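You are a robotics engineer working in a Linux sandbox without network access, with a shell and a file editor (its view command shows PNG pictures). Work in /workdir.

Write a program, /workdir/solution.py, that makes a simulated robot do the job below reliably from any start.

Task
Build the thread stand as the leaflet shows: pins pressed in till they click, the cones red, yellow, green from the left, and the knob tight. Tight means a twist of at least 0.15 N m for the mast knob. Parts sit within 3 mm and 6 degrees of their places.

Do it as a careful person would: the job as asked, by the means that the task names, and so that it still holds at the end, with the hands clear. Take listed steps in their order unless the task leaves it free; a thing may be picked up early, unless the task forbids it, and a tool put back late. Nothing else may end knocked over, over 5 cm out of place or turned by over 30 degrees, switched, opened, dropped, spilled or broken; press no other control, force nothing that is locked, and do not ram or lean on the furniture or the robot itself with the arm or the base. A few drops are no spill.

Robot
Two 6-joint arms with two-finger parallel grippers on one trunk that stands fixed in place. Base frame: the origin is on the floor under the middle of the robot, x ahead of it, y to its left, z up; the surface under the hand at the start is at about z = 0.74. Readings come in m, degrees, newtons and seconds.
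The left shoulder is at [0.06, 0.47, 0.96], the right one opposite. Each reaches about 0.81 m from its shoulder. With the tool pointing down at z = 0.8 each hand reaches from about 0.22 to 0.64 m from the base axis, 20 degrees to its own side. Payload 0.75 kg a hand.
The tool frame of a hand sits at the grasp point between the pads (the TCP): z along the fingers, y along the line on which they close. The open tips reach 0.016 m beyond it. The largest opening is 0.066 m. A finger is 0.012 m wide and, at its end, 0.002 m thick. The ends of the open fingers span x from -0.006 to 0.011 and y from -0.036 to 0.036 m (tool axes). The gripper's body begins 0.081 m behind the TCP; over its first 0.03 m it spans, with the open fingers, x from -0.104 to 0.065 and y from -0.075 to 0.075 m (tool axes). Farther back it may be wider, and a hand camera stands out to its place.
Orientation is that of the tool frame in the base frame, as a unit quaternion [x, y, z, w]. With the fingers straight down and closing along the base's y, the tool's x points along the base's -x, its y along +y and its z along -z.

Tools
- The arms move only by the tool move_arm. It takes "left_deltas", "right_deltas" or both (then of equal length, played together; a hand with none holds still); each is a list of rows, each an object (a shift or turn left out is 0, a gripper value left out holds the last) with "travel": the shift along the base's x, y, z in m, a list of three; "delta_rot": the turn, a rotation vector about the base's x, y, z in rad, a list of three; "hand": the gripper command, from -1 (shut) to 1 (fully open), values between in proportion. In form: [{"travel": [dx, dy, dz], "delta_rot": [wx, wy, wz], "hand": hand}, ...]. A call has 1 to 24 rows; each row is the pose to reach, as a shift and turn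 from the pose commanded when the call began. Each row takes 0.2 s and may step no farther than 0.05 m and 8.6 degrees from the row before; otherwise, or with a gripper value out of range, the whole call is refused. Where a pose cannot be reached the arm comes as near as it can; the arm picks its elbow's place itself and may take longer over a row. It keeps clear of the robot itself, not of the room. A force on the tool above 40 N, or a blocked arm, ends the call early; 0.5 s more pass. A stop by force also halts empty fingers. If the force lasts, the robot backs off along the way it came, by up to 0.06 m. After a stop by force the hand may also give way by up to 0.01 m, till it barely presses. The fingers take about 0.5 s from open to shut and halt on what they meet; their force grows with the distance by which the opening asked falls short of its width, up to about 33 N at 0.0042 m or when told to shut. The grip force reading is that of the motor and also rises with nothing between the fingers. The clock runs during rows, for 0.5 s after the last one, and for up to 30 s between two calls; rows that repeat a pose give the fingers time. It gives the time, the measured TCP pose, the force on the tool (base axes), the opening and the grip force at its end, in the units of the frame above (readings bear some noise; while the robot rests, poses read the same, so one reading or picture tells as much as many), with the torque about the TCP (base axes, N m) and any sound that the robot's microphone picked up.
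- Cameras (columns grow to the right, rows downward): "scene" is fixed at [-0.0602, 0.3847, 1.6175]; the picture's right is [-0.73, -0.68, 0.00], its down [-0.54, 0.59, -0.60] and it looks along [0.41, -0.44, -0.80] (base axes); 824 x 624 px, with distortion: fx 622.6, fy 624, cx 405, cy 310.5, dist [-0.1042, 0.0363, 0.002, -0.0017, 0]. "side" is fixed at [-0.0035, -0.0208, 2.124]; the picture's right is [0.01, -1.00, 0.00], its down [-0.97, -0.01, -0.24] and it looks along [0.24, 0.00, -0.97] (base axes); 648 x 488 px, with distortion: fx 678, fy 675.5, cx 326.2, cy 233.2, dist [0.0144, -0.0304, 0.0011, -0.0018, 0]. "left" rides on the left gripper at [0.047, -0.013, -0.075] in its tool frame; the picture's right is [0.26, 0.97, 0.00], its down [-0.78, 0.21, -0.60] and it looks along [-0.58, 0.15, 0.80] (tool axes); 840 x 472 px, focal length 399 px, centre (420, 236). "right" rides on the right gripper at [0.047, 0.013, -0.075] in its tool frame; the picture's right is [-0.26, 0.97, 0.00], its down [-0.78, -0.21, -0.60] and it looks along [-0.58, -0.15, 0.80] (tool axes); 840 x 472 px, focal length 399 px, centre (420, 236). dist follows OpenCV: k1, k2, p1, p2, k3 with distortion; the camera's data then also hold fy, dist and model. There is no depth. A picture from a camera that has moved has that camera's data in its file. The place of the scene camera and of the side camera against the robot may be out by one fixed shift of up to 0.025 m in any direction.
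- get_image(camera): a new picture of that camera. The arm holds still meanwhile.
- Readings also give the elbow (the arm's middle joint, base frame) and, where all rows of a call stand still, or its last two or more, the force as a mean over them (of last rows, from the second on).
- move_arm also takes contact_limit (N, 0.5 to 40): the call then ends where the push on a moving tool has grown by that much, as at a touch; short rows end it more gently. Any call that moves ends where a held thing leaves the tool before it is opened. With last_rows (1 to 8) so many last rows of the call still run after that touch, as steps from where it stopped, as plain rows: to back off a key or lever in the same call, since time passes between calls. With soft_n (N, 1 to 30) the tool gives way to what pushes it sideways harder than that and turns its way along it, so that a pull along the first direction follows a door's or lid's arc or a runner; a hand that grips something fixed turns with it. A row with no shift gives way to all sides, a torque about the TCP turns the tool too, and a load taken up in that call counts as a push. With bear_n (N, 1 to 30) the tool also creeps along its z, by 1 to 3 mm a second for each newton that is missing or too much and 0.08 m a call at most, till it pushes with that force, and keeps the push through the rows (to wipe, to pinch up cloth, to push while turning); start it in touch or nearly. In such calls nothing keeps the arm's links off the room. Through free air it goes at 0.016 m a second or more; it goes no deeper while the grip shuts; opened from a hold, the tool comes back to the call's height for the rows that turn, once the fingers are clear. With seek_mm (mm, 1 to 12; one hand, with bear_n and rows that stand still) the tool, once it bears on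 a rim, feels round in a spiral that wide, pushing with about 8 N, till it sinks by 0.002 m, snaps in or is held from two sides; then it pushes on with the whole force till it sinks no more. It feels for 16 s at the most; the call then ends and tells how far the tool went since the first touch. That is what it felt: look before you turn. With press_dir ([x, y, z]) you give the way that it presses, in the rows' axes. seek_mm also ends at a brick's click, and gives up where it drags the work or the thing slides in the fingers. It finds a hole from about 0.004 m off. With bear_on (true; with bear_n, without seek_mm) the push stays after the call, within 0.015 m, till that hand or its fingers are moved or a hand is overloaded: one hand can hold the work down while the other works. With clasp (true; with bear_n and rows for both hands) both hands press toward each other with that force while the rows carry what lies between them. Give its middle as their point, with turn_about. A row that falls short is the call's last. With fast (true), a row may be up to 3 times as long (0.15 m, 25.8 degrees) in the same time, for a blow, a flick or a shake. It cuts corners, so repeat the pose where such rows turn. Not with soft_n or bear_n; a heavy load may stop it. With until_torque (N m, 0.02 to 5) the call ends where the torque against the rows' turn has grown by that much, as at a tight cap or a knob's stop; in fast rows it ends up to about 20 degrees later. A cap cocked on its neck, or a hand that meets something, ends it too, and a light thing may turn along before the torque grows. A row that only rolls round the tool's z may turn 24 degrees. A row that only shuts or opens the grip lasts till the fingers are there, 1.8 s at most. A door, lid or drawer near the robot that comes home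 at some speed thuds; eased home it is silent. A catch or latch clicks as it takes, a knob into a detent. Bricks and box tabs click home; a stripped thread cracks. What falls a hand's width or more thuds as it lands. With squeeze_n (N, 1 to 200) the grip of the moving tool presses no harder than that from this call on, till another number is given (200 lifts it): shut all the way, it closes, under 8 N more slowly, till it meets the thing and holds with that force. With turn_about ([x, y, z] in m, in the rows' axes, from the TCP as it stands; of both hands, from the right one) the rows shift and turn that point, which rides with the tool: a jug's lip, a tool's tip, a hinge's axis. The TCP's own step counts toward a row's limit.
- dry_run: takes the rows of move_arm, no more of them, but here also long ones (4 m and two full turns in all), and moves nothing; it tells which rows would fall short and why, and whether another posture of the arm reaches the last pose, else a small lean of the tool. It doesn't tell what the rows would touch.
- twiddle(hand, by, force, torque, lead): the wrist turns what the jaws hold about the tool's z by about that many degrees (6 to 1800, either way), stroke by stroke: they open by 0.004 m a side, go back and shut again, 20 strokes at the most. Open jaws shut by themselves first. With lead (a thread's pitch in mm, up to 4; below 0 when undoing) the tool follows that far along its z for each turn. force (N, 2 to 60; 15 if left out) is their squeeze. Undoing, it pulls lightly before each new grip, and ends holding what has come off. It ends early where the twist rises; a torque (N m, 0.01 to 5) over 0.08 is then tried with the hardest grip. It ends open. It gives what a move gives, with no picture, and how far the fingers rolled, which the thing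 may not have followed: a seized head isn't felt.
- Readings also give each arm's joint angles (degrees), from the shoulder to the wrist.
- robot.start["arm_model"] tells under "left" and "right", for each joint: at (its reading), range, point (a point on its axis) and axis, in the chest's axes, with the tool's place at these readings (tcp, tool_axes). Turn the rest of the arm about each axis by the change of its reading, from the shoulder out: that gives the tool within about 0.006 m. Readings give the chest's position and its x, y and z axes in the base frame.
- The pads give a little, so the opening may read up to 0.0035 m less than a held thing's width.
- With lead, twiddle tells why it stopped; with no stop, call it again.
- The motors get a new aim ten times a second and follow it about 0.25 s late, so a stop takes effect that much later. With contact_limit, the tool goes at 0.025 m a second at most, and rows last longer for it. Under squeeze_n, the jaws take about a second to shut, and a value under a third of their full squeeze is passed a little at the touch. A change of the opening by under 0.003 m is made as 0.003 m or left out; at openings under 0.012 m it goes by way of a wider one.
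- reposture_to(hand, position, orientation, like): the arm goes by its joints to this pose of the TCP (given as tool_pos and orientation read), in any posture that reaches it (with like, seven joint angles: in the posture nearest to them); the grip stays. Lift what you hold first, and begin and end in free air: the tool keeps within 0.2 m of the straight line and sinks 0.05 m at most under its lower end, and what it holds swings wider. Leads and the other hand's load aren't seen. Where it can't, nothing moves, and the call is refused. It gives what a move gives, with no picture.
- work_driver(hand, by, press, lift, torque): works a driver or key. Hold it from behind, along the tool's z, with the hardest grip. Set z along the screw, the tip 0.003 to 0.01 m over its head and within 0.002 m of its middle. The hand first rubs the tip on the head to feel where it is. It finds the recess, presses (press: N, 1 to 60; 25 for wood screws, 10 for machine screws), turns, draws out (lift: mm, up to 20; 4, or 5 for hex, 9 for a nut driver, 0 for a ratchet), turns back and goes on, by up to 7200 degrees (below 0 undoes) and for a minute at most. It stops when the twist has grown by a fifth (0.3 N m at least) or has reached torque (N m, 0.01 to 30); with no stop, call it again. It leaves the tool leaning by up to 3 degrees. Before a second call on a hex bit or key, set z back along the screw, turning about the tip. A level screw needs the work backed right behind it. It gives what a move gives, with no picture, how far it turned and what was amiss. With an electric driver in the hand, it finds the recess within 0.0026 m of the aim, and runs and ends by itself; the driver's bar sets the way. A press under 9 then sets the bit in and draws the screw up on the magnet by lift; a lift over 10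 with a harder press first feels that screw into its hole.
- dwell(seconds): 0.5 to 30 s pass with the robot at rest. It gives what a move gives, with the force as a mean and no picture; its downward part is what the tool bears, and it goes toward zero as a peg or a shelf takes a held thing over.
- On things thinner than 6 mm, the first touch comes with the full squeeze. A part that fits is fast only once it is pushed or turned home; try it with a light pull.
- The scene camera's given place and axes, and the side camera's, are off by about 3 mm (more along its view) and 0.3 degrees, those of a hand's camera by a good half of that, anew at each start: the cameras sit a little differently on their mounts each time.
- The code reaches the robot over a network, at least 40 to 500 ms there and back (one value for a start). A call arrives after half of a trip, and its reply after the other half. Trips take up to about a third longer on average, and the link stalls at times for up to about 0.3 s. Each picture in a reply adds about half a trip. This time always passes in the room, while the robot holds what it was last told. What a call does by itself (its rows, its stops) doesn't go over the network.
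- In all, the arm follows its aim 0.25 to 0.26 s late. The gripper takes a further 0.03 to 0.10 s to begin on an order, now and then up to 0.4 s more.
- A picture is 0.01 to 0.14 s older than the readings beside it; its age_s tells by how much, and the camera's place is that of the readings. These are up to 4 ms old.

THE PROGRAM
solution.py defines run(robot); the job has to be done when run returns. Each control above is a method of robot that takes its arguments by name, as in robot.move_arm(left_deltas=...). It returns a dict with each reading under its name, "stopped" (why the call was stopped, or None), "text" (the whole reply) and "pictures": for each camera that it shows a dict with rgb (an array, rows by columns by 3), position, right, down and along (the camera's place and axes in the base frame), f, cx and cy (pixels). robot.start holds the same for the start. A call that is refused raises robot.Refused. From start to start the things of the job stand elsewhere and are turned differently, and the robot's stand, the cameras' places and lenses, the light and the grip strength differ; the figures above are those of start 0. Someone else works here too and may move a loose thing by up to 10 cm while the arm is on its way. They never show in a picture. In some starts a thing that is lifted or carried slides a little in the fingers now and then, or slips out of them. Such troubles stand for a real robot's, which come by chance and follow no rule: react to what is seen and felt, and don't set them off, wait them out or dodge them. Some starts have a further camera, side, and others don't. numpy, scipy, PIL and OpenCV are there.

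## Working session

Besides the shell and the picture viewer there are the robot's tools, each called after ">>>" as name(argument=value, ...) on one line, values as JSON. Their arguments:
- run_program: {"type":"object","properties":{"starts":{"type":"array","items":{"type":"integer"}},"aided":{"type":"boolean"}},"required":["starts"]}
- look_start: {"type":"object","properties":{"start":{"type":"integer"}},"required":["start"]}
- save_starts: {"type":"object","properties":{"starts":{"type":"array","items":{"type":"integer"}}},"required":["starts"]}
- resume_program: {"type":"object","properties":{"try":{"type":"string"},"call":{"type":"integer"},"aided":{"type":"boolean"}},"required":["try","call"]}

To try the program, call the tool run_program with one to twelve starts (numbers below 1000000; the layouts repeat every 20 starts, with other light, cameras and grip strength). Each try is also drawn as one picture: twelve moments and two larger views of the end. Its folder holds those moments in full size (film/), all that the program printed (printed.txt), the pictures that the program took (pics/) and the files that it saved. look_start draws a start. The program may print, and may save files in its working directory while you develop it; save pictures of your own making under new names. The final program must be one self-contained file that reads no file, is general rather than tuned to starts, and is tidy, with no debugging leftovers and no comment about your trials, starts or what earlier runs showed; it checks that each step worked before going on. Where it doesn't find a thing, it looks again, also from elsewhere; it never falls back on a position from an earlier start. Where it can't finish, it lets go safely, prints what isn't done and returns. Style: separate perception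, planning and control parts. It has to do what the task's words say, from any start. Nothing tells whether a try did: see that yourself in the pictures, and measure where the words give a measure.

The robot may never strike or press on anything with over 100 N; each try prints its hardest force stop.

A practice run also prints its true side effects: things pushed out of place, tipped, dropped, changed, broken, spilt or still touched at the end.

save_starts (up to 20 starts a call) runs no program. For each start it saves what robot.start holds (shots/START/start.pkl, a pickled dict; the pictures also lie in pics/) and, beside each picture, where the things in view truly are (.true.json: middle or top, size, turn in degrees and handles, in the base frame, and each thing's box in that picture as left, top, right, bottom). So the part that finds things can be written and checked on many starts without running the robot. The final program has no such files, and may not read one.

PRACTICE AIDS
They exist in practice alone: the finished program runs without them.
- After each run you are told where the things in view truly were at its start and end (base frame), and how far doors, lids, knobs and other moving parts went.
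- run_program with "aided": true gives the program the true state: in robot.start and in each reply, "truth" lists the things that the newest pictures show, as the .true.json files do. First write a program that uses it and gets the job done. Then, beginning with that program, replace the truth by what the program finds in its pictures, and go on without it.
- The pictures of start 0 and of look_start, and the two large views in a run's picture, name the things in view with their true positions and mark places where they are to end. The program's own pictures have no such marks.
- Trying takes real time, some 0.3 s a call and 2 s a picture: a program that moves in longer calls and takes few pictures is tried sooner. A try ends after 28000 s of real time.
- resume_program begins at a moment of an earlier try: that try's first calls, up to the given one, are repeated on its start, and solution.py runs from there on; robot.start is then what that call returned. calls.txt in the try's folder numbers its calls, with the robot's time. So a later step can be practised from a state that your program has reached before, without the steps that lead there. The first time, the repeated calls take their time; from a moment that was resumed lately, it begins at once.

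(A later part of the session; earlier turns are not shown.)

```bash
cd /workdir; cat src/20_perception.py
```

```text
# ==================================================================================================
# Perception: pictures, and fitting shapes to their edges
# ==================================================================================================

# A set of sampled edges. Going outward over them, the named channel of the picture rises
# (sign 1), falls (-1) or just changes (0).
Trace = namedtuple("Trace", "edges channel sign")
Fit = namedtuple("Fit", "pose information found expected")

# Each colour is a list of soft limits (tone, value that rules it out, value that allows it). The
# tones are the logarithms of red over green, blue over green and brightness, less those of wood.
RED, BLUE, BRIGHT = range(3)
USUAL_WOOD = (0.1, -0.22, 5.2)
GREY = [(BLUE, 0.07, 0.17), (RED, -0.24, -0.17), (RED, 0.06, -0.01)]
COLOURS = {"grey": GREY,
           "white": GREY + [(BRIGHT, -0.1, 0.12)],
           "dark": [(BLUE, 0.0, 0.1), (RED, -0.28, -0.2), (RED, 0.15, 0.05), (BRIGHT, -0.3, -0.55)],
           "black": [(BRIGHT, -1.0, -1.5), (RED, 0.8, 0.6), (RED, -0.45, -0.3)],
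           "red": [(RED, 0.6, 0.85)],
           "green": [(RED, -0.35, -0.55), (BLUE, 0.05, -0.1)],
           "yellow": [(BLUE, -0.55, -0.8), (RED, 0.3, 0.2)],
           "orange": [(RED, 0.12, 0.22), (RED, 0.85, 0.7), (BLUE, -0.12, -0.28)]}


class View:
    """One picture and the pose of its camera, with a mask and solids that hide parts of the scene."""

    def __init__(self, picture):
        self.rgb = picture["rgb"].astype(np.float32)
        self.size = np.array(self.rgb.shape[1::-1])
        self.focal = np.array([picture["f"], picture.get("fy", picture["f"])])
        self.centre = np.array([picture["cx"], picture["cy"]]) - 0.5
        self.distortion = np.asarray(picture.get("dist", np.zeros(5)), float)
        axes = np.array([picture["right"], picture["down"], picture["along"]]).T
        self.read_pose = pose(picture["position"], Rotation.from_matrix(axes).as_matrix())
        self.pose = self.read_pose
        self.hidden = np.zeros(self.rgb.shape[:2], np.uint8)
        self.taken = np.zeros_like(self.hidden)           # the pixels of parts that have been recognised
        self.screens, self.arm_screens = [], []
        self.is_placed = False
        self.channels = {"colour": self.rgb}

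    @property
    def eye(self):
        return self.pose[:3, 3]

    def channel(self, name):
        """The picture as one quantity; the colour ratios do not depend on shading."""
        if name not in self.channels:
            r, g, b = cv2.split(cv2.GaussianBlur(self.rgb, (0, 0), 0.7) + 10)
            self.channels["light"] = 60 * np.log((r + g + b) / 3 + 10)
            self.channels["blue"] = 400 * np.clip((b - r) / (b + r), -0.2, 0.12)
        return self.channels[name]

    def likeness(self, colour):
        """How much each pixel is of a colour, from 0 to 1, judged against the board's wood."""
        if "tones" not in self.channels:
            r, g, b = cv2.split(np.log(cv2.GaussianBlur(self.rgb, (0, 0), 0.8) + 8))
            tones = np.dstack([r - g, b - g, (r + g + b) / 3])
            board = surface_points(box([-0.15, -0.39, MM], [0.16, 0.39, MM]), 10 * MM)
            board = board[(np.abs(board[:, :2]) > PLATE_HALF).any(1)]
            pixels = np.rint(self.project(board[self.sees(board)])).astype(int)
            wood = np.median(tones[pixels[:, 1], pixels[:, 0]], axis=0) if len(pixels) > 20 else USUAL_WOOD
            self.channels["tones"] = tones - np.float32(wood)
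        tones = self.channels["tones"]
        return np.prod([np.clip((tones[..., tone] - no) / (yes - no), 0, 1) for tone, no, yes in COLOURS[colour]], 0)

    def project(self, points):
        local = (np.asarray(points) - self.eye) @ self.pose[:3, :3]
        flat = local[..., :2] / np.maximum(local[..., 2:], 2 * MM)
        if self.distortion.any():
            k1, k2, p1, p2, k3 = self.distortion
            x, y = flat[..., 0], flat[..., 1]
            rr = np.minimum(x * x + y * y, 1.2)
            gain = 1 + rr * (k1 + rr * (k2 + rr * k3))
            flat = np.stack([x * gain + 2 * p1 * x * y + p2 * (rr + 2 * x * x),
                             y * gain + 2 * p2 * x * y + p1 * (rr + 2 * y * y)], -1)
        return flat * self.focal + self.centre

    def rays(self, pixels):
        flat = (np.asarray(pixels, float).reshape(-1, 1, 2) - self.centre) / self.focal
        flat = cv2.undistortPoints(flat, np.eye(3), self.distortion)[:, 0]
        return unit(np.c_[flat, np.ones(len(flat))] @ self.pose[:3, :3].T)

    def on_level(self, pixels, height):
        """Where the rays through some pixels meet a level plane."""
        rays = self.rays(pixels)
        return self.eye + rays * ((height - self.eye[2]) / np.minimum(rays[:, 2:], -1e-3))

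    def shows(self, pixels):
        """Which pixels lie inside the picture and are not masked."""
        inside = ((pixels > 2) & (pixels < self.size - 3)).all(-1)
        at = np.clip(np.rint(pixels), 0, self.size - 1).astype(int)
        return inside & (self.hidden[at[..., 1], at[..., 0]] == 0)

    def sees(self, points):
        """Which points are in the picture and in plain sight."""
        ahead = (points - self.eye) @ self.pose[:3, 2] > 10 * MM
        return ahead & self.shows(self.project(points)) & ~blocked(self.eye, points, self.screens)

    def sample(self, image, pixels):
        at = np.asarray(pixels, np.float32)
        return cv2.remap(image, at[..., 0], at[..., 1], cv2.INTER_LINEAR,
                         borderMode=cv2.BORDER_REPLICATE)

    def mask(self, mask, points, margin):
        """Marks in a mask the convex body spanned by some points."""
        ahead = points[(points - self.eye) @ self.pose[:3, 2] > 4 * MM]
        if len(ahead) >= 3:
            hull = cv2.convexHull(np.clip(self.project(ahead), -9000, 9000).astype(np.int32))
            cv2.fillConvexPoly(mask, hull, 1)
            cv2.polylines(mask, [hull], True, 1, 2 * margin)

    def normals(self, edges, t):
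        """The pixels of sampled edges at the pose t, and their outward normals in the picture."""
        at = self.project(carry(t, edges[:, :3]))
        along = unit(self.project(carry(t, edges[:, :3] + 1e-4 * edges[:, 3:6])) - at)
        outward = self.project(carry(t, edges[:, :3] + 1e-4 * edges[:, 6:])) - at
        normal = along[:, ::-1] * [1, -1]
        return at, normal * np.where((normal * outward).sum(1) < 0, -1, 1)[:, None]


def match_edges(view, trace, t, reach):
    """Looks across each sampled edge for the step in the picture that belongs to it.

    Returns the model points, pixels and normals of the matches, and how many were in sight.
    """
    edges = trace.edges[view.sees(carry(t, trace.edges[:, :3]))]
    if not len(edges):
        return np.empty((0, 3)), np.empty((0, 2)), np.empty((0, 2)), 0
    at, normal = view.normals(edges, t)
    offsets = np.arange(-reach - 1.5, reach + 1.6, 0.5)
    across = at[:, None] + offsets[:, None] * normal[:, None]
    along = (normal[:, ::-1] * [1, -1])[:, None]
    profile = sum(view.sample(view.channel(trace.channel), across + s * along) for s in (-1, 0, 1)) / 3
    step, offsets = profile[:, 4:] - profile[:, :-4], offsets[2:-2]
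    if step.ndim == 3:
        step = np.linalg.norm(step, axis=2) / 1.7
    else:
        step = step * trace.sign if trace.sign else np.abs(step)
    before, here, after = step[:, :-2], step[:, 1:-1], step[:, 2:]
    score = np.where((here >= before) & (here >= after) & (here > 5), here, 0)
    best = np.argmax(score * np.exp(-0.5 * (offsets[1:-1] / reach) ** 2), axis=1)
    pick = np.arange(len(at)), best
    bend = np.minimum(before[pick] - 2 * here[pick] + after[pick], -1e-6)
    pixels = at + normal * (offsets[best + 1] + 0.25 * (before[pick] - after[pick]) / bend)[:, None]
    good = (score[pick] > 0) & view.shows(pixels)
    return edges[good, :3], pixels[good], normal[good], len(edges)


def fit_shape(views, shape, guess, covariance, reaches, start=None):
    """Fits the pose of a rigid shape to one or more views, with a prior about `guess`.

    shape(eye) lists the traces seen from a point in the shape's own frame. The edges are
    looked for within each of the `reaches` (pixels) in turn.
    """
    t = guess if start is None else start
    prior = np.linalg.inv(covariance)
    for reach in reaches:
        matches = [(view, match_edges(view, trace, t, reach)) for view in views
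                   for trace in shape(carry(inverse(t), view.eye))]
        scale = max(reach / 3, 0.8)
        for _ in range(4):
            misses, slopes = [np.empty(0)], [np.empty((0, 6))]
            for view, (points, pixels, normals, _) in matches:
                points = carry(t, points)
                at = view.project(points)
                slope = np.stack([((view.project(points + 1e-5 * axis) - at) * normals).sum(1) / 1e-5
                                  for axis in (X, Y, Z)], 1)
                misses.append(((at - pixels) * normals).sum(1))
                slopes.append(np.hstack([slope, np.cross(points - t[:3, 3], slope)]))
            miss, slope = np.concatenate(misses), np.vstack(slopes)
            weight = 1 / (1 + (miss / scale) ** 2) ** 2 / scale ** 2
            information = slope.T @ (slope * weight[:, None])
            t = nudged(t, -np.linalg.solve(information + prior,
                                           slope.T @ (weight * miss) + prior @ gap(t, guess)))
    return Fit(t, information, int((np.abs(miss) < 1.2).sum()), sum(m[3] for _, m in matches))


def best_shift(view, traces, poses, span, stride=2):
    """Slides a shape's outline over the picture, at each of some poses, to where it fits best.

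    Returns the best of the poses, the shift in pixels and the mean edge strength there.
    """
    gradients = {}
    for name in {trace.channel for trace in traces}:
        smooth = cv2.GaussianBlur(view.channel(name), (0, 0), stride)
        gradient = np.stack([cv2.Sobel(smooth, cv2.CV_32F, 1, 0), cv2.Sobel(smooth, cv2.CV_32F, 0, 1)], -1)
        gradient *= ((view.hidden == 0) / (np.linalg.norm(gradient, axis=2) + 20))[..., None]
        gradients[name] = np.pad(gradient, ((1, 1), (1, 1), (0, 0)))
    steps = np.arange(-span, span + 1, stride)
    shifts = np.stack(np.meshgrid(steps, steps), -1).reshape(-1, 2)
    results = []
    for t in poses:
        score, count = np.zeros(len(shifts)), 1
        for trace in traces:
            at, normal = view.normals(trace.edges, t)
            near = ((at > -span) & (at < view.size + span)).all(1)
            cell = np.clip(np.rint(at[near]).astype(int) + shifts[:, None] + 1, 0, view.size + 1)
            rise = (gradients[trace.channel][cell[..., 1], cell[..., 0]] * normal[near]).sum(2)
            score += (rise * trace.sign if trace.sign else np.abs(rise)).sum(1)
            count += view.shows(at).sum()
        results.append((score.max(), t, shifts[score.argmax()], count))
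    score, t, shift, count = max(results, key=lambda result: result[0])
    return t, shift, score / count


# ---- the fingers, and the landmarks that place a camera -------------------------------------------

def finger_shape(opening, channel):
    edges = [line(*finger_points(edge, sign, opening), outward, count) for sign in (1, -1)
             for edge, outward, count in zip(FINGER_EDGES, (-sign * Y, -sign * Y, Z), (16, 6, 14))]
    return lambda eye: [Trace(np.vstack(edges), channel, int(channel == "light"))]


def find_mount(view, side, opening):
    """The true pose of a hand's camera in the tool frame, from the fingers in its picture."""
    view.pose = camera_mount(side)
    to_tool = lever(-view.eye)
    covariance = to_tool @ spread(1.2, 0.17) @ to_tool.T
    traces = finger_shape(opening, "light")(view.eye)
    _, shift, _ = best_shift(view, traces, [pose()], 24)
    sideways = view.pose[:3, :2] @ (shift / view.focal) * norm(TIP - view.eye)
    rough = fit_shape([view], finger_shape(opening, "light"), pose(), covariance, (8, 5, 3), pose(sideways))
    fit = fit_shape([view], finger_shape(opening, "colour"), pose(), covariance, (2, 2), rough.pose)
    if fit.found < 0.6 * fit.expected:
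        return Fit(view.pose, np.linalg.inv(spread(1.2, 0.17)), 0, fit.expected)
    return fit._replace(pose=inverse(fit.pose) @ view.pose,
                        information=to_tool.T @ (fit.information / 4 + np.linalg.inv(covariance)) @ to_tool)


def hide_fingers(view, tool, opening, margin=7):
    for sign in (1, -1):
        for hull in FINGER_HULLS:
            view.mask(view.hidden, carry(tool, finger_points(hull, sign, opening)), margin)


def find_plate(view):
    """Roughly where the stand seems to be in a picture: a blue rectangle with wood around it."""
    cell = 4 * MM
    x, y = np.meshgrid(np.arange(-0.35, 0.35, cell), np.arange(-0.45, 0.45, cell))
    ground = np.stack([x, y, np.full_like(x, PLATE_TOP)], -1)
    pixels = view.project(ground)
    seen = view.shows(pixels)
    blue = view.sample(view.channel("blue"), pixels)
    if seen.mean() < 0.1:
        return None
    blue = np.float32(np.tanh((blue - np.mean(np.percentile(blue[seen], [10, 90]))) / 15) * seen)
    around = np.stack(np.meshgrid(*[np.arange(-48, 49) * cell] * 2), -1)
    results = []
    for yaw in np.radians(np.arange(-24, 25, 4)):
        beyond = (np.abs(around @ turn(Z * yaw)[:2, :2]) - PLATE_HALF).max(-1)
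        inside, border = beyond < 0, (beyond > 8 * MM) & (beyond < 40 * MM)
        score = cv2.filter2D(blue, -1, np.float32(inside / inside.sum() - border / border.sum()),
                             borderType=cv2.BORDER_CONSTANT)
        results.append((score.max(), ground.reshape(-1, 3)[score.argmax()], yaw))
    score, place, yaw = max(results, key=lambda result: result[0])
    return pose(place - PLATE_TOP * Z, turn(Z * yaw)) if score > 0.7 else None


def board_rim(eye):
    rim = np.vstack(rectangle(BOARD_MIDDLE, BOARD_HALF, 14 * MM))
    behind_leaflet = (rim[:, 6] > 0.5) & (np.abs(rim[:, 1]) < 0.24)
    return rim[(facing(rim, eye) < 0) & ~behind_leaflet]


def rough_landmarks(eye, near_level=None):
    """The outlines of the blue plate on the wooden board, and of the board on the table.

    The plate's colour may end at the top or at the foot of a wall that faces the camera, so those
    edges are taken at `near_level`, or left out.
    """
    plate = np.vstack(rectangle(PLATE_TOP * Z, PLATE_HALF, 8 * MM))
    near = facing(plate, eye) > 0.05
    if near_level is None:
        plate = plate[~near]
    else:
        plate[near, 2] = near_level
    holes = np.vstack([ring(hole, HOLE_RADIUS, 8) for hole in HOLES])
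    return [Trace(plate, "blue", -1), Trace(np.vstack([board_rim(eye), holes]), "blue", 1)]


def fine_landmarks(eye):
    """The sharp edges of the plate, its holes and its socket, and the rim of the board."""
    plate = np.vstack(rectangle(PLATE_TOP * Z, PLATE_HALF, 7 * MM))
    side = facing(plate, eye)
    edges = [plate[(side < 0) | (side > 0.12)], board_rim(eye)]
    edges += [ring(hole, HOLE_RADIUS, 10) for hole in HOLES]
    edges += rectangle(SOCKET, SOCKET_OUTER, 5 * MM) + rectangle(SOCKET, SOCKET_INNER, 5 * MM)
    return [Trace(np.vstack(edges), "colour", 0)]


def find_camera(view, covariance):
    """Fits a camera's pose to the landmarks, given the covariance of its present pose.

    The fit's information matrix is that of a twist of the camera.
    """
    predicted = view.pose
    to_origin = lever(-view.eye)
    prior = to_origin @ covariance @ to_origin.T
    sigma = np.sqrt(np.diag(covariance))
    doubt = view.focal[0] * (sigma[3:].max() + sigma[:3].max() / max(view.eye[2], 0.1))
    seen = find_plate(view) if doubt > 12 else None
    fits = []
    for reaches, level in (((), None), ((12, 8, 5), None), ((24, 16, 10, 5), PLATE_TOP), ((24, 16, 10, 5), 0.0)):
        rough = pose() if seen is None else seen
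        if reaches:
            rough = fit_shape([view], lambda eye: rough_landmarks(eye, level), pose(), prior, reaches, rough).pose
        fits.append(fit_shape([view], fine_landmarks, pose(), prior, (6, 4, 2.5, 2), rough))
        if fits[-1].found > 0.9 * fits[-1].expected:
            break
    best = max(fits, key=lambda fit: fit.found)
    # A much weaker prior leaves the picture's own word, which is what the calibration needs.
    fit = fit_shape([view], fine_landmarks, best.pose, 100 * prior, (2,))
    return fit._replace(pose=inverse(fit.pose) @ predicted,
                        information=to_origin.T @ fit.information @ to_origin)


# ---- the parts ------------------------------------------------------------------------------------

def part_shape(kind):
    def shape(eye):
        edges = np.vstack(kind.edges(eye))
        hidden = blocked(eye, edges[:, :3], kind.solids, -2.6 * MM if kind.solids[0].is_round else -0.4 * MM)
        return [Trace(edges[~hidden], "colour", 0)]
    return shape


def fit_part(views, kind, guess, covariance, reaches=(9, 6, 4, 2.5, 2), start=None):
    """Fits a part's pose near a guess; the turn of a round part about its axis is left alone."""
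    if not kind.repeat:
        free = np.eye(6)
        free[3:, 3:] -= 0.999 * np.outer(guess[:3, 2], guess[:3, 2])
        covariance = free @ covariance @ free
    return fit_shape(views, part_shape(kind), guess, covariance, reaches, start)


def spot(views, kind, stance, count):
    """The likeliest poses for a part in a stance, by the colours on level cuts through it."""
    cell = 2 * MM
    x, y = np.meshgrid(np.arange(-0.2, 0.26, cell), np.arange(-0.5, 0.46, cell))
    floor = np.dstack([x, y, ground(np.dstack([x, y]))])
    solids = placed(kind.solids, stance.pose)
    steps = int(np.hypot(*np.vstack([surface_points(s, 0.05) for s in solids]).T[:2]).max() / cell) + 8
    around = np.stack(np.meshgrid(*[np.arange(-steps, steps + 1) * cell] * 2, [0.0]), -1).reshape(-1, 3)
    yaws = np.radians(np.arange(0, 360 if is_oblong(kind, stance.pose) else 1, 5))
    scores = np.zeros((len(yaws), *x.shape), np.float32)
    for height, colour, bordered in stance.cuts:
        level = floor + height * MM * Z
        total, weight = np.zeros(x.shape, np.float32), np.full(x.shape, 0.2, np.float32)
        for view in views:
            pixels = view.project(level)
            seen = view.shows(pixels) & (view.sample(view.taken, pixels) == 0)
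            seen = seen * np.minimum(0.3 / np.linalg.norm(level - view.eye, axis=2), 1.2) ** 3
            total += view.sample(view.likeness(colour), pixels) * seen
            weight += seen
        cut = [s for s in solids if distances(s.pose[None, :3, 3] * [1, 1, 0] + height * MM * Z, [s])[0] < 0]
        for score, yaw in zip(scores, yaws):
            beyond = distances(around @ turn(Z * yaw) + height * MM * Z, cut).reshape(2 * steps + 1, -1)
            inside, border = beyond < 0, (beyond > 4 * MM) & (beyond < 14 * MM)
            kernel = np.float32(inside / inside.sum() - bordered * border / border.sum()) / len(stance.cuts)
            score += cv2.filter2D(total / weight, -1, kernel, borderType=cv2.BORDER_CONSTANT)
    beside = (x > -0.16) & (x < np.where(np.abs(y) < 0.23, 0.168, 0.23)) & (y > -0.47) & (y < 0.43)
    best, headings = scores.max(0) * np.where(floor[..., 2] < 0, 0.6 * beside, 1), yaws[scores.argmax(0)]
    poses = []
    while len(poses) < count and best.max() > 0.2:
        at = np.unravel_index(best.argmax(), best.shape)
        poses.append(pose(floor[at], turn(Z * headings[at])) @ stance.pose)
        best[np.hypot(x - x[at], y - y[at]) < 12 * MM] = 0
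    return poses


def match(fit):
    """How well a fit is borne out: the share of its edges that were found, less for few edges."""
    return fit.found / (fit.expected + 12)


def fit_near(views, kind, guess, covariance):
    """Fits a part from its guessed pose and from others around that; the more, the worse it goes."""
    starts = np.random.default_rng(0).normal(size=(30, 6)) @ np.linalg.cholesky(covariance).T
    best = fit_part(views, kind, guess, covariance, (12, 8, 5, 3, 2))
    for tried, twist in enumerate(starts):
        if match(best) > 0.85 - 0.01 * tried:
            break
        best = max(best, fit_part(views, kind, guess, covariance, start=nudged(guess, 1.3 * twist)), key=match)
    return best


def middle(kind, t):
    """The place of the middle of a part's axis."""
    return carry(t, max(solid.pose[2, 3] + solid.half[2] for solid in kind.solids) / 2 * Z)


def end_for_end(kind, t):
    """The pose of a lying part, turned about its middle."""
    return swung(t, middle(kind, t), np.pi * unit(Z - t[2, 2] * t[:3, 2]))


def fit_resting(views, kind, guess, shift=5):
    """Fits a part that rests on something level, trying the turns that its colours cannot tell."""
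    guesses = [guess]
    if kind is not GUIDE and is_oblong(kind, guess):
        guesses.append(end_for_end(kind, guess))
    elif kind is HOLDER:
        guesses = [guess @ pose(rotation=turn(Z * angle)) for angle in np.radians([0, 15, 30])]
    doubt = spread([shift, shift, 0.4], [0.3, 0.3, 6])
    return max((fit_part(views, kind, t, doubt) for t in guesses), key=match)


def fit_leaning(views, kind, guess):
    """Fits a part that may lie any way near a guess, since it can lean on something."""
    centre, random = middle(kind, guess), np.random.default_rng(0)
    views = sorted((view for view in views if view.sees(centre[None])[0]), key=lambda view: norm(view.eye - centre))
    swing = 12 * DEG if kind in (PIN, MAST, GUIDE) else 45 * DEG
    starts = [shifted(swung(guess, centre, swing * random.normal(size=3)), (3 * random.normal(size=3) + 4 * Z) * MM)
              for _ in range(40)]
    rough = sorted((fit_part(views[:3], kind, t, spread(8, 15), (14, 9, 5, 3)) for t in starts), key=match)
    starts = [fit.pose for fit in rough[-3:]] + [end_for_end(kind, rough[-1].pose)]
    return max((fit_near(views, kind, t, spread(2, 6)) for t in starts), key=match)
```

```bash
cd /workdir; cat src/30_calibration.py src/40_planning.py
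```

```text
# ==================================================================================================
# Arm model and calibration
# ==================================================================================================

JOINTS = [0, 1, 3, 4, 5, 6]               # the robot lists a seventh joint that does not move
SIDES = {"left": 1, "right": -1}


class Chain:
    """The kinematics of one arm in the robot's base frame; at zero angles it points straight up."""

    def __init__(self, start, name):
        model = start["arm_model"][name]
        chest = np.array(start["chest position"])
        self.points = np.array(model["point"])[JOINTS] + chest
        self.axes = unit(np.array(model["axis"])[JOINTS])
        self.tool = pose(model["tcp"] + chest,
                         Rotation.from_matrix(np.transpose(model["tool_axes"])).as_matrix())
        tool, axes, points = self.frames(-np.radians(model["at"])[JOINTS])
        points[:, 1], points[3:, 0] = points[0, 1], points[2, 0]          # takes out the rounding
        self.axes, self.points = np.round(axes), points
        self.tool = pose([*points[5, :2], tool[2, 3]], np.round(tool[:3, :3]))

    def frames(self, q):
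        """The tool's pose, and each joint's axis and a point on it."""
        rotation, shift = np.eye(3), np.zeros(3)
        axes, points = np.empty((6, 3)), np.empty((6, 3))
        for i in range(6):
            axes[i], points[i] = rotation @ self.axes[i], rotation @ self.points[i] + shift
            rotation = rotation @ turn(self.axes[i] * q[i])
            shift = points[i] - rotation @ self.points[i]
        return pose(shift, rotation) @ self.tool, axes, points

    def forward(self, q):
        return self.frames(q)[0]

    def slope(self, q, point=(0, 0, 0)):
        """The twist of a point on the tool for a unit turn of each joint, in columns."""
        tool, axes, points = self.frames(q)
        return np.hstack([np.cross(axes, carry(tool, point) - points), axes]).T

    def solve(self, target):
        """The joint angles for a tool pose, with the elbow up and the wrist bent down, or None."""
        shoulder, elbow, wrist = self.points[[1, 2, 4]]
        moved = target @ inverse(self.tool)
        reach = carry(moved, wrist) - shoulder
        upper, fore = norm(elbow - shoulder), norm(wrist - elbow)
        cosine = (reach @ reach - upper ** 2 - fore ** 2) / (2 * upper * fore)
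        if abs(cosine) >= 1:
            return None
        bend, crook = np.arccos(cosine), np.arctan2(*(elbow - shoulder)[[0, 2]])
        bearing = np.arctan2(reach[1], reach[0])
        pitch = np.arctan2(norm(reach[:2]), reach[2]) - np.arctan2(fore * np.sin(bend), upper + fore * cosine)
        r = turn(-Y * (pitch + bend)) @ turn(-Z * bearing) @ moved[:3, :3]
        q = [bearing, pitch - crook, bend + crook, np.arctan2(r[1, 2], r[0, 2]),
             np.arccos(np.clip(r[2, 2], -1, 1)), np.arctan2(r[2, 1], -r[2, 0])]
        return q * np.sign(self.axes.sum(1))

    def weight_torques(self, q):
        """Roughly the torque of the arm's own weight about each joint, in N m."""
        tool, axes, points = self.frames(q)
        masses = [(8, 1, (points[1] + points[2]) / 2), (6, 2, (points[2] + points[4]) / 2),
                  (9, 5, carry(tool, [-0.015, 0, -0.11]))]
        return sum(np.cross(at - points, -weight * Z) * (np.arange(6) <= joint)[:, None] * axes
                   for weight, joint, at in masses).sum(1)


Sighting = namedtuple("Sighting", "name q torques read seen information")


class Calibration:
    """Learns from the hand cameras how the arms' readings relate to true poses in the stand frame.

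    The unknowns are a twist of the stand and, for each arm, its joints' offsets, their give under
    the arm's weight, a twist of its foot and one of its camera's mount.
    """

    ARM_SPREAD = np.r_[np.full(6, 2.5 * DEG), np.full(6, 0.1 * DEG), np.full(3, 2 * MM), np.full(3, 0.1 * DEG)]
    SLOP = spread(0.3, 0.06)              # what the model leaves unexplained at any one pose

    def __init__(self, chains, mounts, stand):
        self.chains, self.first_mounts, self.first_stand = chains, mounts, stand
        self.slots = {name: slice(6 + 24 * i, 30 + 24 * i) for i, name in enumerate(SIDES)}
        self.prior = block_diag(np.linalg.inv(spread([20, 20, 2], [0.1, 0.1, 2])),
                                *[block_diag(np.diag(self.ARM_SPREAD ** -2), mounts[name].information)
                                  for name in SIDES])
        self.state = np.zeros(len(self.prior))
        self.covariance = np.linalg.inv(self.prior)
        self.sightings = []

    def frame(self, name):
        """Takes an arm's own coordinates to the stand frame."""
        foot = self.chains[name].points[0]
        twist = self.state[self.slots[name]][12:18]
        return inverse(nudged(self.first_stand, self.state[:6])) @ shifted(swung(pose(), foot, twist[3:]), twist[:3])

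    def mount(self, name):
        """The pose of a hand's camera in its tool frame."""
        return nudged(self.first_mounts[name].pose, self.state[self.slots[name]][18:])

    def bend(self, name, torques):
        """How far the true joint angles lie from the read ones."""
        arm = self.state[self.slots[name]]
        return arm[:6] + arm[6:12] * torques

    def predict(self, name, q, read, torques):
        """The true pose of a hand's camera from the tool's read pose, and its slope by the unknowns."""
        chain, frame = self.chains[name], self.frame(name)
        tool, axes, points = chain.frames(q + self.bend(name, torques))
        tool = frame @ tool @ inverse(chain.forward(q)) @ read
        camera = tool @ self.mount(name)
        axes, points = axes @ frame[:3, :3].T, carry(frame, points)
        joints = np.hstack([np.cross(axes, camera[:3, 3] - points), axes]).T
        slope = np.zeros((6, len(self.state)))
        slope[:, :6] = -lever(camera[:3, 3])
        slope[:, self.slots[name]] = np.hstack([joints, joints * torques, lever(camera[:3, 3] - points[0]),
                                                np.kron(np.eye(2), tool[:3, :3])])
        return camera, slope

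    def camera(self, name, q, view=None):
        """The expected pose of a hand's camera, at a posture or for a picture, and its covariance."""
        chain = self.chains[name]
        read = chain.forward(q) if view is None else view.read_pose @ inverse(camera_mount(SIDES[name]))
        camera, slope = self.predict(name, q, read, chain.weight_torques(q))
        return camera, slope @ self.covariance @ slope.T + self.SLOP

    def add(self, name, q, view, fit):
        """Takes in a measured camera pose and solves anew for all the unknowns."""
        information = np.linalg.inv(np.linalg.inv(fit.information + 1e-3 * np.eye(6)) + self.SLOP)
        self.sightings.append(Sighting(name, q, self.chains[name].weight_torques(q),
                                       view.read_pose @ inverse(camera_mount(SIDES[name])), fit.pose, information))
        for _ in range(3 if len(self.sightings) < 16 else 1):
            normal, pull = self.prior, -self.prior @ self.state
            for s in self.sightings:
                camera, slope = self.predict(s.name, s.q, s.read, s.torques)
                miss = gap(s.seen, camera)
                trust = 1 if s is self.sightings[-1] else 1 / (1 + miss @ s.information @ miss / 40)
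                normal = normal + trust * slope.T @ s.information @ slope
                pull = pull + trust * slope.T @ s.information @ miss
            self.covariance = np.linalg.inv(normal)
            self.state = self.state + self.covariance @ pull


# ==================================================================================================
# Planning: postures, clear paths and places to look from
# ==================================================================================================

DOWN = np.diag([-1.0, 1.0, -1.0])


def attitude(bearing, tilt):
    """The tool's rotation with the fingers leaning by `tilt` from straight down toward `bearing`."""
    return turn(Z * bearing) @ turn(-Y * tilt) @ DOWN


def tool_at(point, rotation, tool_point):
    """The tool pose that brings a point of the tool frame to a point in the room."""
    return pose(point - rotation @ tool_point, rotation)


def clearance(points, solids):
    """The least distance between some points and some solids, up to as much as is of interest."""
    least, across = 25 * MM, np.transpose(points).copy()
    for solid in solids:
        reach = np.abs(solid.pose[:3, :3]) @ solid.half + max(least, 0)
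        near = np.all([np.abs(row - middle) < half for row, middle, half in zip(across, solid.pose[:3, 3], reach)], 0)
        if near.any():
            least = min(least, distances(points[near], [solid]).min())
    return least


class Arm:
    """An arm as the planner knows it: read joint angles against true poses in the stand frame."""

    LOWEST = np.radians([-120, -80, 37, -110, 15, -168])
    HIGHEST = np.radians([120, 65, 150, 110, 120, 168])
    SLACK = np.radians([20, 4.5, 10, 30, 5, 6])           # by which a move may pass these on its way

    def __init__(self, name, calibration):
        self.name, self.calibration, self.chain = name, calibration, calibration.chains[name]

    @property
    def shoulder(self):
        return carry(self.calibration.frame(self.name), self.chain.points[1])

    @property
    def mount(self):
        return self.calibration.mount(self.name)

    def bend(self, q):
        return self.calibration.bend(self.name, self.chain.weight_torques(q))

    def tool(self, q):
        return self.calibration.frame(self.name) @ self.chain.forward(q + self.bend(q))

    def joints(self, tool, slack=0.0):
        """The joint angles for a tool pose, or None if they pass the working range and a share of its slack."""
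        q = self.chain.solve(inverse(self.calibration.frame(self.name)) @ tool)
        low, high = self.LOWEST - slack * self.SLACK, self.HIGHEST + slack * self.SLACK
        if q is None or (q < low - 0.2).any() or (q > high + 0.2).any():
            return None
        q = q - self.bend(q)
        return q if ((q > low) & (q < high)).all() else None

    def strain(self, q):
        """Grows from 0 toward 1 for each joint that nears the end of its working range."""
        room = np.minimum(q - self.LOWEST, self.HIGHEST - q) / np.radians([10, 10, 14, 50, 25, 40])
        return (np.maximum(1 - room, 0) ** 2).sum()

    def outward(self, point):
        """The bearing from the shoulder to a point."""
        return np.arctan2(*(point - self.shoulder)[1::-1])


def straight_path(arm, start, goal, pivot=(0, 0, 0)):
    """Joint angles that take a point of the tool along a straight line, or None."""
    start, goal = start @ pose(pivot), goal @ pose(pivot)
    twist = gap(goal, start)
    count = int(2 + norm(twist[:3]) / (8 * MM) + norm(twist[3:]) / (4 * DEG))
    path = [arm.joints(nudged(start, part * twist) @ inverse(pose(pivot)), 1)
            for part in np.linspace(0, 1, count)[1:]]
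    return None if any(q is None for q in path) else np.array(path)


def clear_path(arm, start, goal, points, solids, margin=14 * MM):
    """Joint angles that take the points of a hand from one posture to another past the solids.

    The arm lifts and draws in on the way as far as it has to. Near the two ends the path may be
    as tight as they are themselves.
    """
    def room(q):
        return clearance(carry(arm.tool(q), points), solids)

    parts = np.linspace(0, 1, 25)
    ease = np.clip(np.minimum(parts, 1 - parts) / 0.2, 0, 1)
    allowed = np.where(parts < 0.5, min(room(start), margin), min(room(goal), margin)) - 2 * MM
    allowed = allowed + ease * (margin - allowed)
    for lift, draw in np.radians([(0, 0), (4, 0), (8, 0), (14, 0), (22, 0), (22, 25), (32, 0), (32, 30), (45, 30)]):
        along = np.clip((parts - 0.12) / 0.76, 0, 1) if lift else parts
        detour = np.array([0, -lift - draw, draw, 0, lift, 0])
        path = np.clip(start + np.outer(along, goal - start) + np.outer(ease, detour),
                       arm.LOWEST - arm.SLACK, arm.HIGHEST + arm.SLACK)
        if all(room(q) > least for q, least in zip(path[1:-1], allowed[1:-1])):
            return path
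    return None


Vantage = namedtuple("Vantage", "q tool eye")


def vantages(arm, point, distance, points, solids, tilts=(-30, -15, 0, 15, 30, 45)):
    """Clear postures from which the hand's camera sees a point between the open fingers."""
    camera = arm.mount[:3, 3]
    sight = camera + distance * unit(TIP - camera)
    found = []
    for bearing in arm.outward(point) + np.radians(np.arange(-120, 121, 20)):
        for tilt in np.radians(tilts):
            tool = tool_at(point, attitude(bearing, tilt), sight)
            q = arm.joints(tool)
            if q is not None and clearance(carry(tool, points), solids) > 20 * MM:
                found.append(Vantage(q, tool, carry(tool, camera)))
    return found


# ---- grasps ---------------------------------------------------------------------------------------

PINCH = np.array([3.5, 0, 13]) * MM       # the middle of the patch with which the fingers hold
LIFT = 28 * MM                            # by which a part is first raised straight up
HOVER = 14 * MM                           # over the height at which a part would first touch

# `tool` is the tool's pose in the part's frame, `width` the part's where it is held, `opening`
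# that of the fingers on their way to it, and `cost` grows as the grasp gets less sure.
Grasp = namedtuple("Grasp", "tool width opening cost")
Posture = namedtuple("Posture", "cost tool")
Transfer = namedtuple("Transfer", "cost hand part grasp pick place seat")


class Seat(namedtuple("Seat", "base offset depth repeat swing", defaults=[0])):
    """Where a part is or is to be put: the part that it goes on (or None) and its pose on that, how
    far it is lowered from the first touch, the turn after which it sits the same (0 for any), and
    how far the hand must be free to turn it either way."""

    @property
    def pose(self):
        return self.offset if self.base is None else self.base.pose @ self.offset

    @property
    def place(self):
        return self.pose[:3, 3]

    @property
    def axis(self):
        """The way in which a part is lifted off."""
        return self.base.pose[:3, 2] if self.base else Z

    def turned(self, t, angle):
        return swung(t, self.place, self.pose[:3, 2] * angle)

    def poses(self):
        return [self.turned(self.pose, angle) for angle in np.arange(0, 2 * np.pi - 1e-6, self.repeat or 15 * DEG)]

    def nearest(self, near):
        """The way of sitting here that is nearest to a pose."""
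        angle = rotvec(self.pose[:3, :3].T @ near[:3, :3])[2]
        return self.turned(self.pose, angle - wrapped(angle, self.repeat) if self.repeat else angle)

    def misfit(self, t):
        """By what distance and angle a pose is off."""
        error = gap(t, self.nearest(t))
        return norm(error[:3]), norm(error[3:])

    def tool(self, hand):
        """The tool pose with which a hand's load sits here."""
        return self.nearest(hand.tool @ hand.hold) @ inverse(hand.hold)

    def raised(self, tool):
        return shifted(tool, max(self.depth + HOVER, LIFT) * self.axis)

    def moves(self, tool):
        """The poses that a hand must reach from one in which it holds a part here."""
        swings = [self.turned(tool, sign * self.swing) for sign in (1, -1) if self.swing]
        return [self.raised(tool), backed(tool)] + swings


def grasps(points, tilts, width, room, bearings=(0,), best_tilt=0):
    """Ways to hold a part at some points, of which the first is the surest; lengths in millimetres.

    The fingers hold so shy that their leaning tips do not stand out past the part's foot, nor, if
    they lean far enough to take it lying, past its side.
    """
    def grasp(rank, point, bearing, tilt):
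        cosine, sine, overhang = np.cos(tilt * DEG), abs(np.sin(tilt * DEG)), (TIP - PINCH)[2] / MM
        lowest = 1.3 + overhang * cosine + 5 * sine
        shy = max(1.3 + overhang * sine + 5 * abs(cosine) - width / 2, 0) / sine if abs(tilt) > 35 else 0
        tool = tool_at(np.maximum(point, [-999, -999, lowest]) * MM, attitude(bearing * DEG, tilt * DEG),
                       PINCH + shy * MM * Z)
        cost = 0.15 * rank ** 2 + min(((abs(tilt) - best_tilt) / 25) ** 2, 4.5)
        return Grasp(tool, width * MM, (width + room) * MM, cost)

    return [grasp(rank, point, bearing, sign * tilt) for rank, point in enumerate(points)
            for bearing in bearings for tilt in tilts for sign in ((1, -1) if tilt else (1,))]


LEANING = (0, 8, 15, 22, 30, 38, 45, 52)
LYING, UPENDED = (60, 75, 90), (120, 128, 135, 142)
GRASPS = {name: sorted(options, key=lambda grasp: grasp.cost) for name, options in {
    "pin": (grasps([(0, 0, 68), (0, 0, 54)], LEANING + LYING, 12, 14)
            + grasps([(0, 0, z) for z in (43, 30, 76, 18)], LYING, 12, 9)),
    "holder": grasps([(0, 0, 15)], LEANING + LYING + UPENDED, 33, 18),
    "cone": grasps([(0, 0, 78)], LEANING[:-3], 43, 20) + grasps([(0, 0, 62)], LEANING[-3:] + LYING, 46.5, 19),
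    "mast": grasps([(0, 0, 150), (0, 0, 165), (0, 0, 135)], (45, 55, 65, 75, 90), 14, 14, best_tilt=50),
    "thread guide": [grasp for side in (1, -1) for grasp in grasps(
        [(0, side * y, 4.5) for y in (16, 23, 30, 38, 46, 54)], LEANING, 24, 14, (90, -90))],
    "knob": grasps([(0, 0, 10)], LEANING + LYING, 29, 16) + grasps([(0, 0, 8.5)], UPENDED, 29, 16)}.items()}


def backed(tool, distance=65 * MM):
    return tool @ pose(-distance * Z)


def best_posture(arm, tools, moves, opening, solids):
    """Of some tool poses, the one that the arm reaches best and from which it is free to make some moves."""
    reached = []
    for tool in (tool for tool in tools if tool[2, 2] < -0.1):
        ends = [tool, *moves(tool)] if arm.joints(tool) is not None else [tool]
        joints = list(takewhile(lambda q: q is not None, map(arm.joints, ends)))
        if len(joints) == len(ends):
            reached.append((max(map(arm.strain, joints)) + 0.04 * abs(joints[0][5]), ends))
    points, best = gripper_points(opening), Posture(np.inf, None)
    low, high = [s for s in solids if is_low(s)], [s for s in solids if not is_low(s)]
    for strain, (tool, *ends) in sorted(reached, key=lambda option: option[0]):
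        if strain > best.cost:
            break
        sweep = np.vstack([carry(tool, points)] + [carry(nudged(tool, gap(end, tool) * part), points)
                                                   for end in ends for part in (0.33, 0.66, 1)])
        room = clearance(sweep, high)
        cost = strain + 1.5 * max(1 - room / (12 * MM), 0) ** 2
        if room > 3 * MM and cost < best.cost and clearance(sweep, low) > 0.5 * MM:
            best = Posture(cost, tool)
    return best


class Site:
    """A seat among its surroundings, the cost of stopping there, and how the hands reach it."""

    def __init__(self, seat, solids, cost=0):
        self.seat, self.poses, self.solids, self.cost = seat, seat.poses(), solids, cost
        self.postures = {}

    def posture(self, hand, grasp):
        key = hand.name, id(grasp)
        if key not in self.postures:
            self.postures[key] = best_posture(hand.arm, [t @ grasp.tool for t in self.poses], self.seat.moves,
                                              grasp.opening, self.solids)
        return self.postures[key]


def plan_transfer(hands, part, source, target, limit=np.inf):
    """The best way to take a part from one site to another, if one costs less than a limit."""
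    best, sites = None, sorted((target, source), key=lambda site: -len(site.postures))
    for grasp, hand in product(GRASPS[part.kind.name], hands):
        cost = grasp.cost + part.failures[hand.name, id(grasp)]
        for site in sites:
            cost += site.posture(hand, grasp).cost if cost < limit else 0
        if cost < limit:
            limit, best = cost, Transfer(cost, hand, part, grasp, source.posture(hand, grasp).tool,
                                         target.posture(hand, grasp).tool, target.seat)
    return best


def plan_route(hands, part, source, target, limit, stops, relays):
    """The first transfer of the best way from site to site with so many stops at the most.

    Its cost is that of the whole way.
    """
    best = plan_transfer(hands, part, source, target, limit)
    for stop in stops if relays else []:
        left = (best.cost - 0.1 if best else limit) - stop.cost
        last = plan_transfer(hands, part, stop, target, left)
        first = last and plan_route(hands, part, source, stop, left - last.cost, stops, relays - 1)
        if first:
            best = first._replace(cost=first.cost + stop.cost + last.cost)
    return best


def free_sites(part, solids, toward):
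    """Sites on the board at which a part may be set down, those nearest to some points first."""
    cell, span = 4 * MM, 28
    x, y = np.meshgrid(np.arange(-0.152, 0.17, cell), np.arange(-0.392, 0.396, cell))
    places = np.c_[x.ravel(), y.ravel(), np.zeros(x.size)]
    room = distances(places + 5 * MM * Z, [solid for solid in solids if solid is not BOARD])
    free = np.uint8(room > 12 * MM).reshape(x.shape)
    far = np.max([np.linalg.norm(places - point, axis=1) for point in toward], axis=0)
    body = np.vstack([surface_points(solid, cell) for solid in part.kind.solids])
    found = []
    for stance in (stance for stance in stances(part.kind, part.colour) if stance.cost < np.inf):
        oblong = is_oblong(part.kind, stance.pose)
        for yaw in np.radians(np.arange(0, 360 if oblong else 1, 15 if part.kind is GUIDE else 30)):
            turned = pose(rotation=turn(Z * yaw)) @ stance.pose
            cells = np.rint(carry(turned, body)[:, :2] / cell).astype(np.int32) + span
            footprint = cv2.fillConvexPoly(np.zeros((2 * span + 1,) * 2, np.uint8), cv2.convexHull(cells), 1)
            fits = cv2.erode(free, footprint, borderValue=0).ravel() > 0
            for _ in range(4 if oblong else 10):
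                if fits.any():
                    at = np.argmin(np.where(fits, far, np.inf))
                    seat = Seat(None, shifted(turned, places[at]), 0, part.kind.repeat)
                    found.append((stance.cost + far[at], Site(seat, solids, stance.cost)))
                    fits &= np.linalg.norm(places - places[at], axis=1) > 35 * MM
    return [site for _, site in sorted(found, key=lambda option: option[0])]


def swing_range(arm, tool, seat, solids):
    """The angles to which an open hand can turn about a seat's axis, anticlockwise and clockwise."""
    def is_free(angle):
        turned = seat.turned(tool, angle)
        q = arm.joints(turned)
        return (q is not None and arm.strain(q) < 1.2
                and clearance(carry(turned, gripper_points(FULL_OPENING)), solids) > 8 * MM)

    return [sign * max([15 * DEG, *takewhile(lambda angle: is_free(sign * angle), np.radians(range(20, 81, 5)))])
            for sign in (1, -1)]
```

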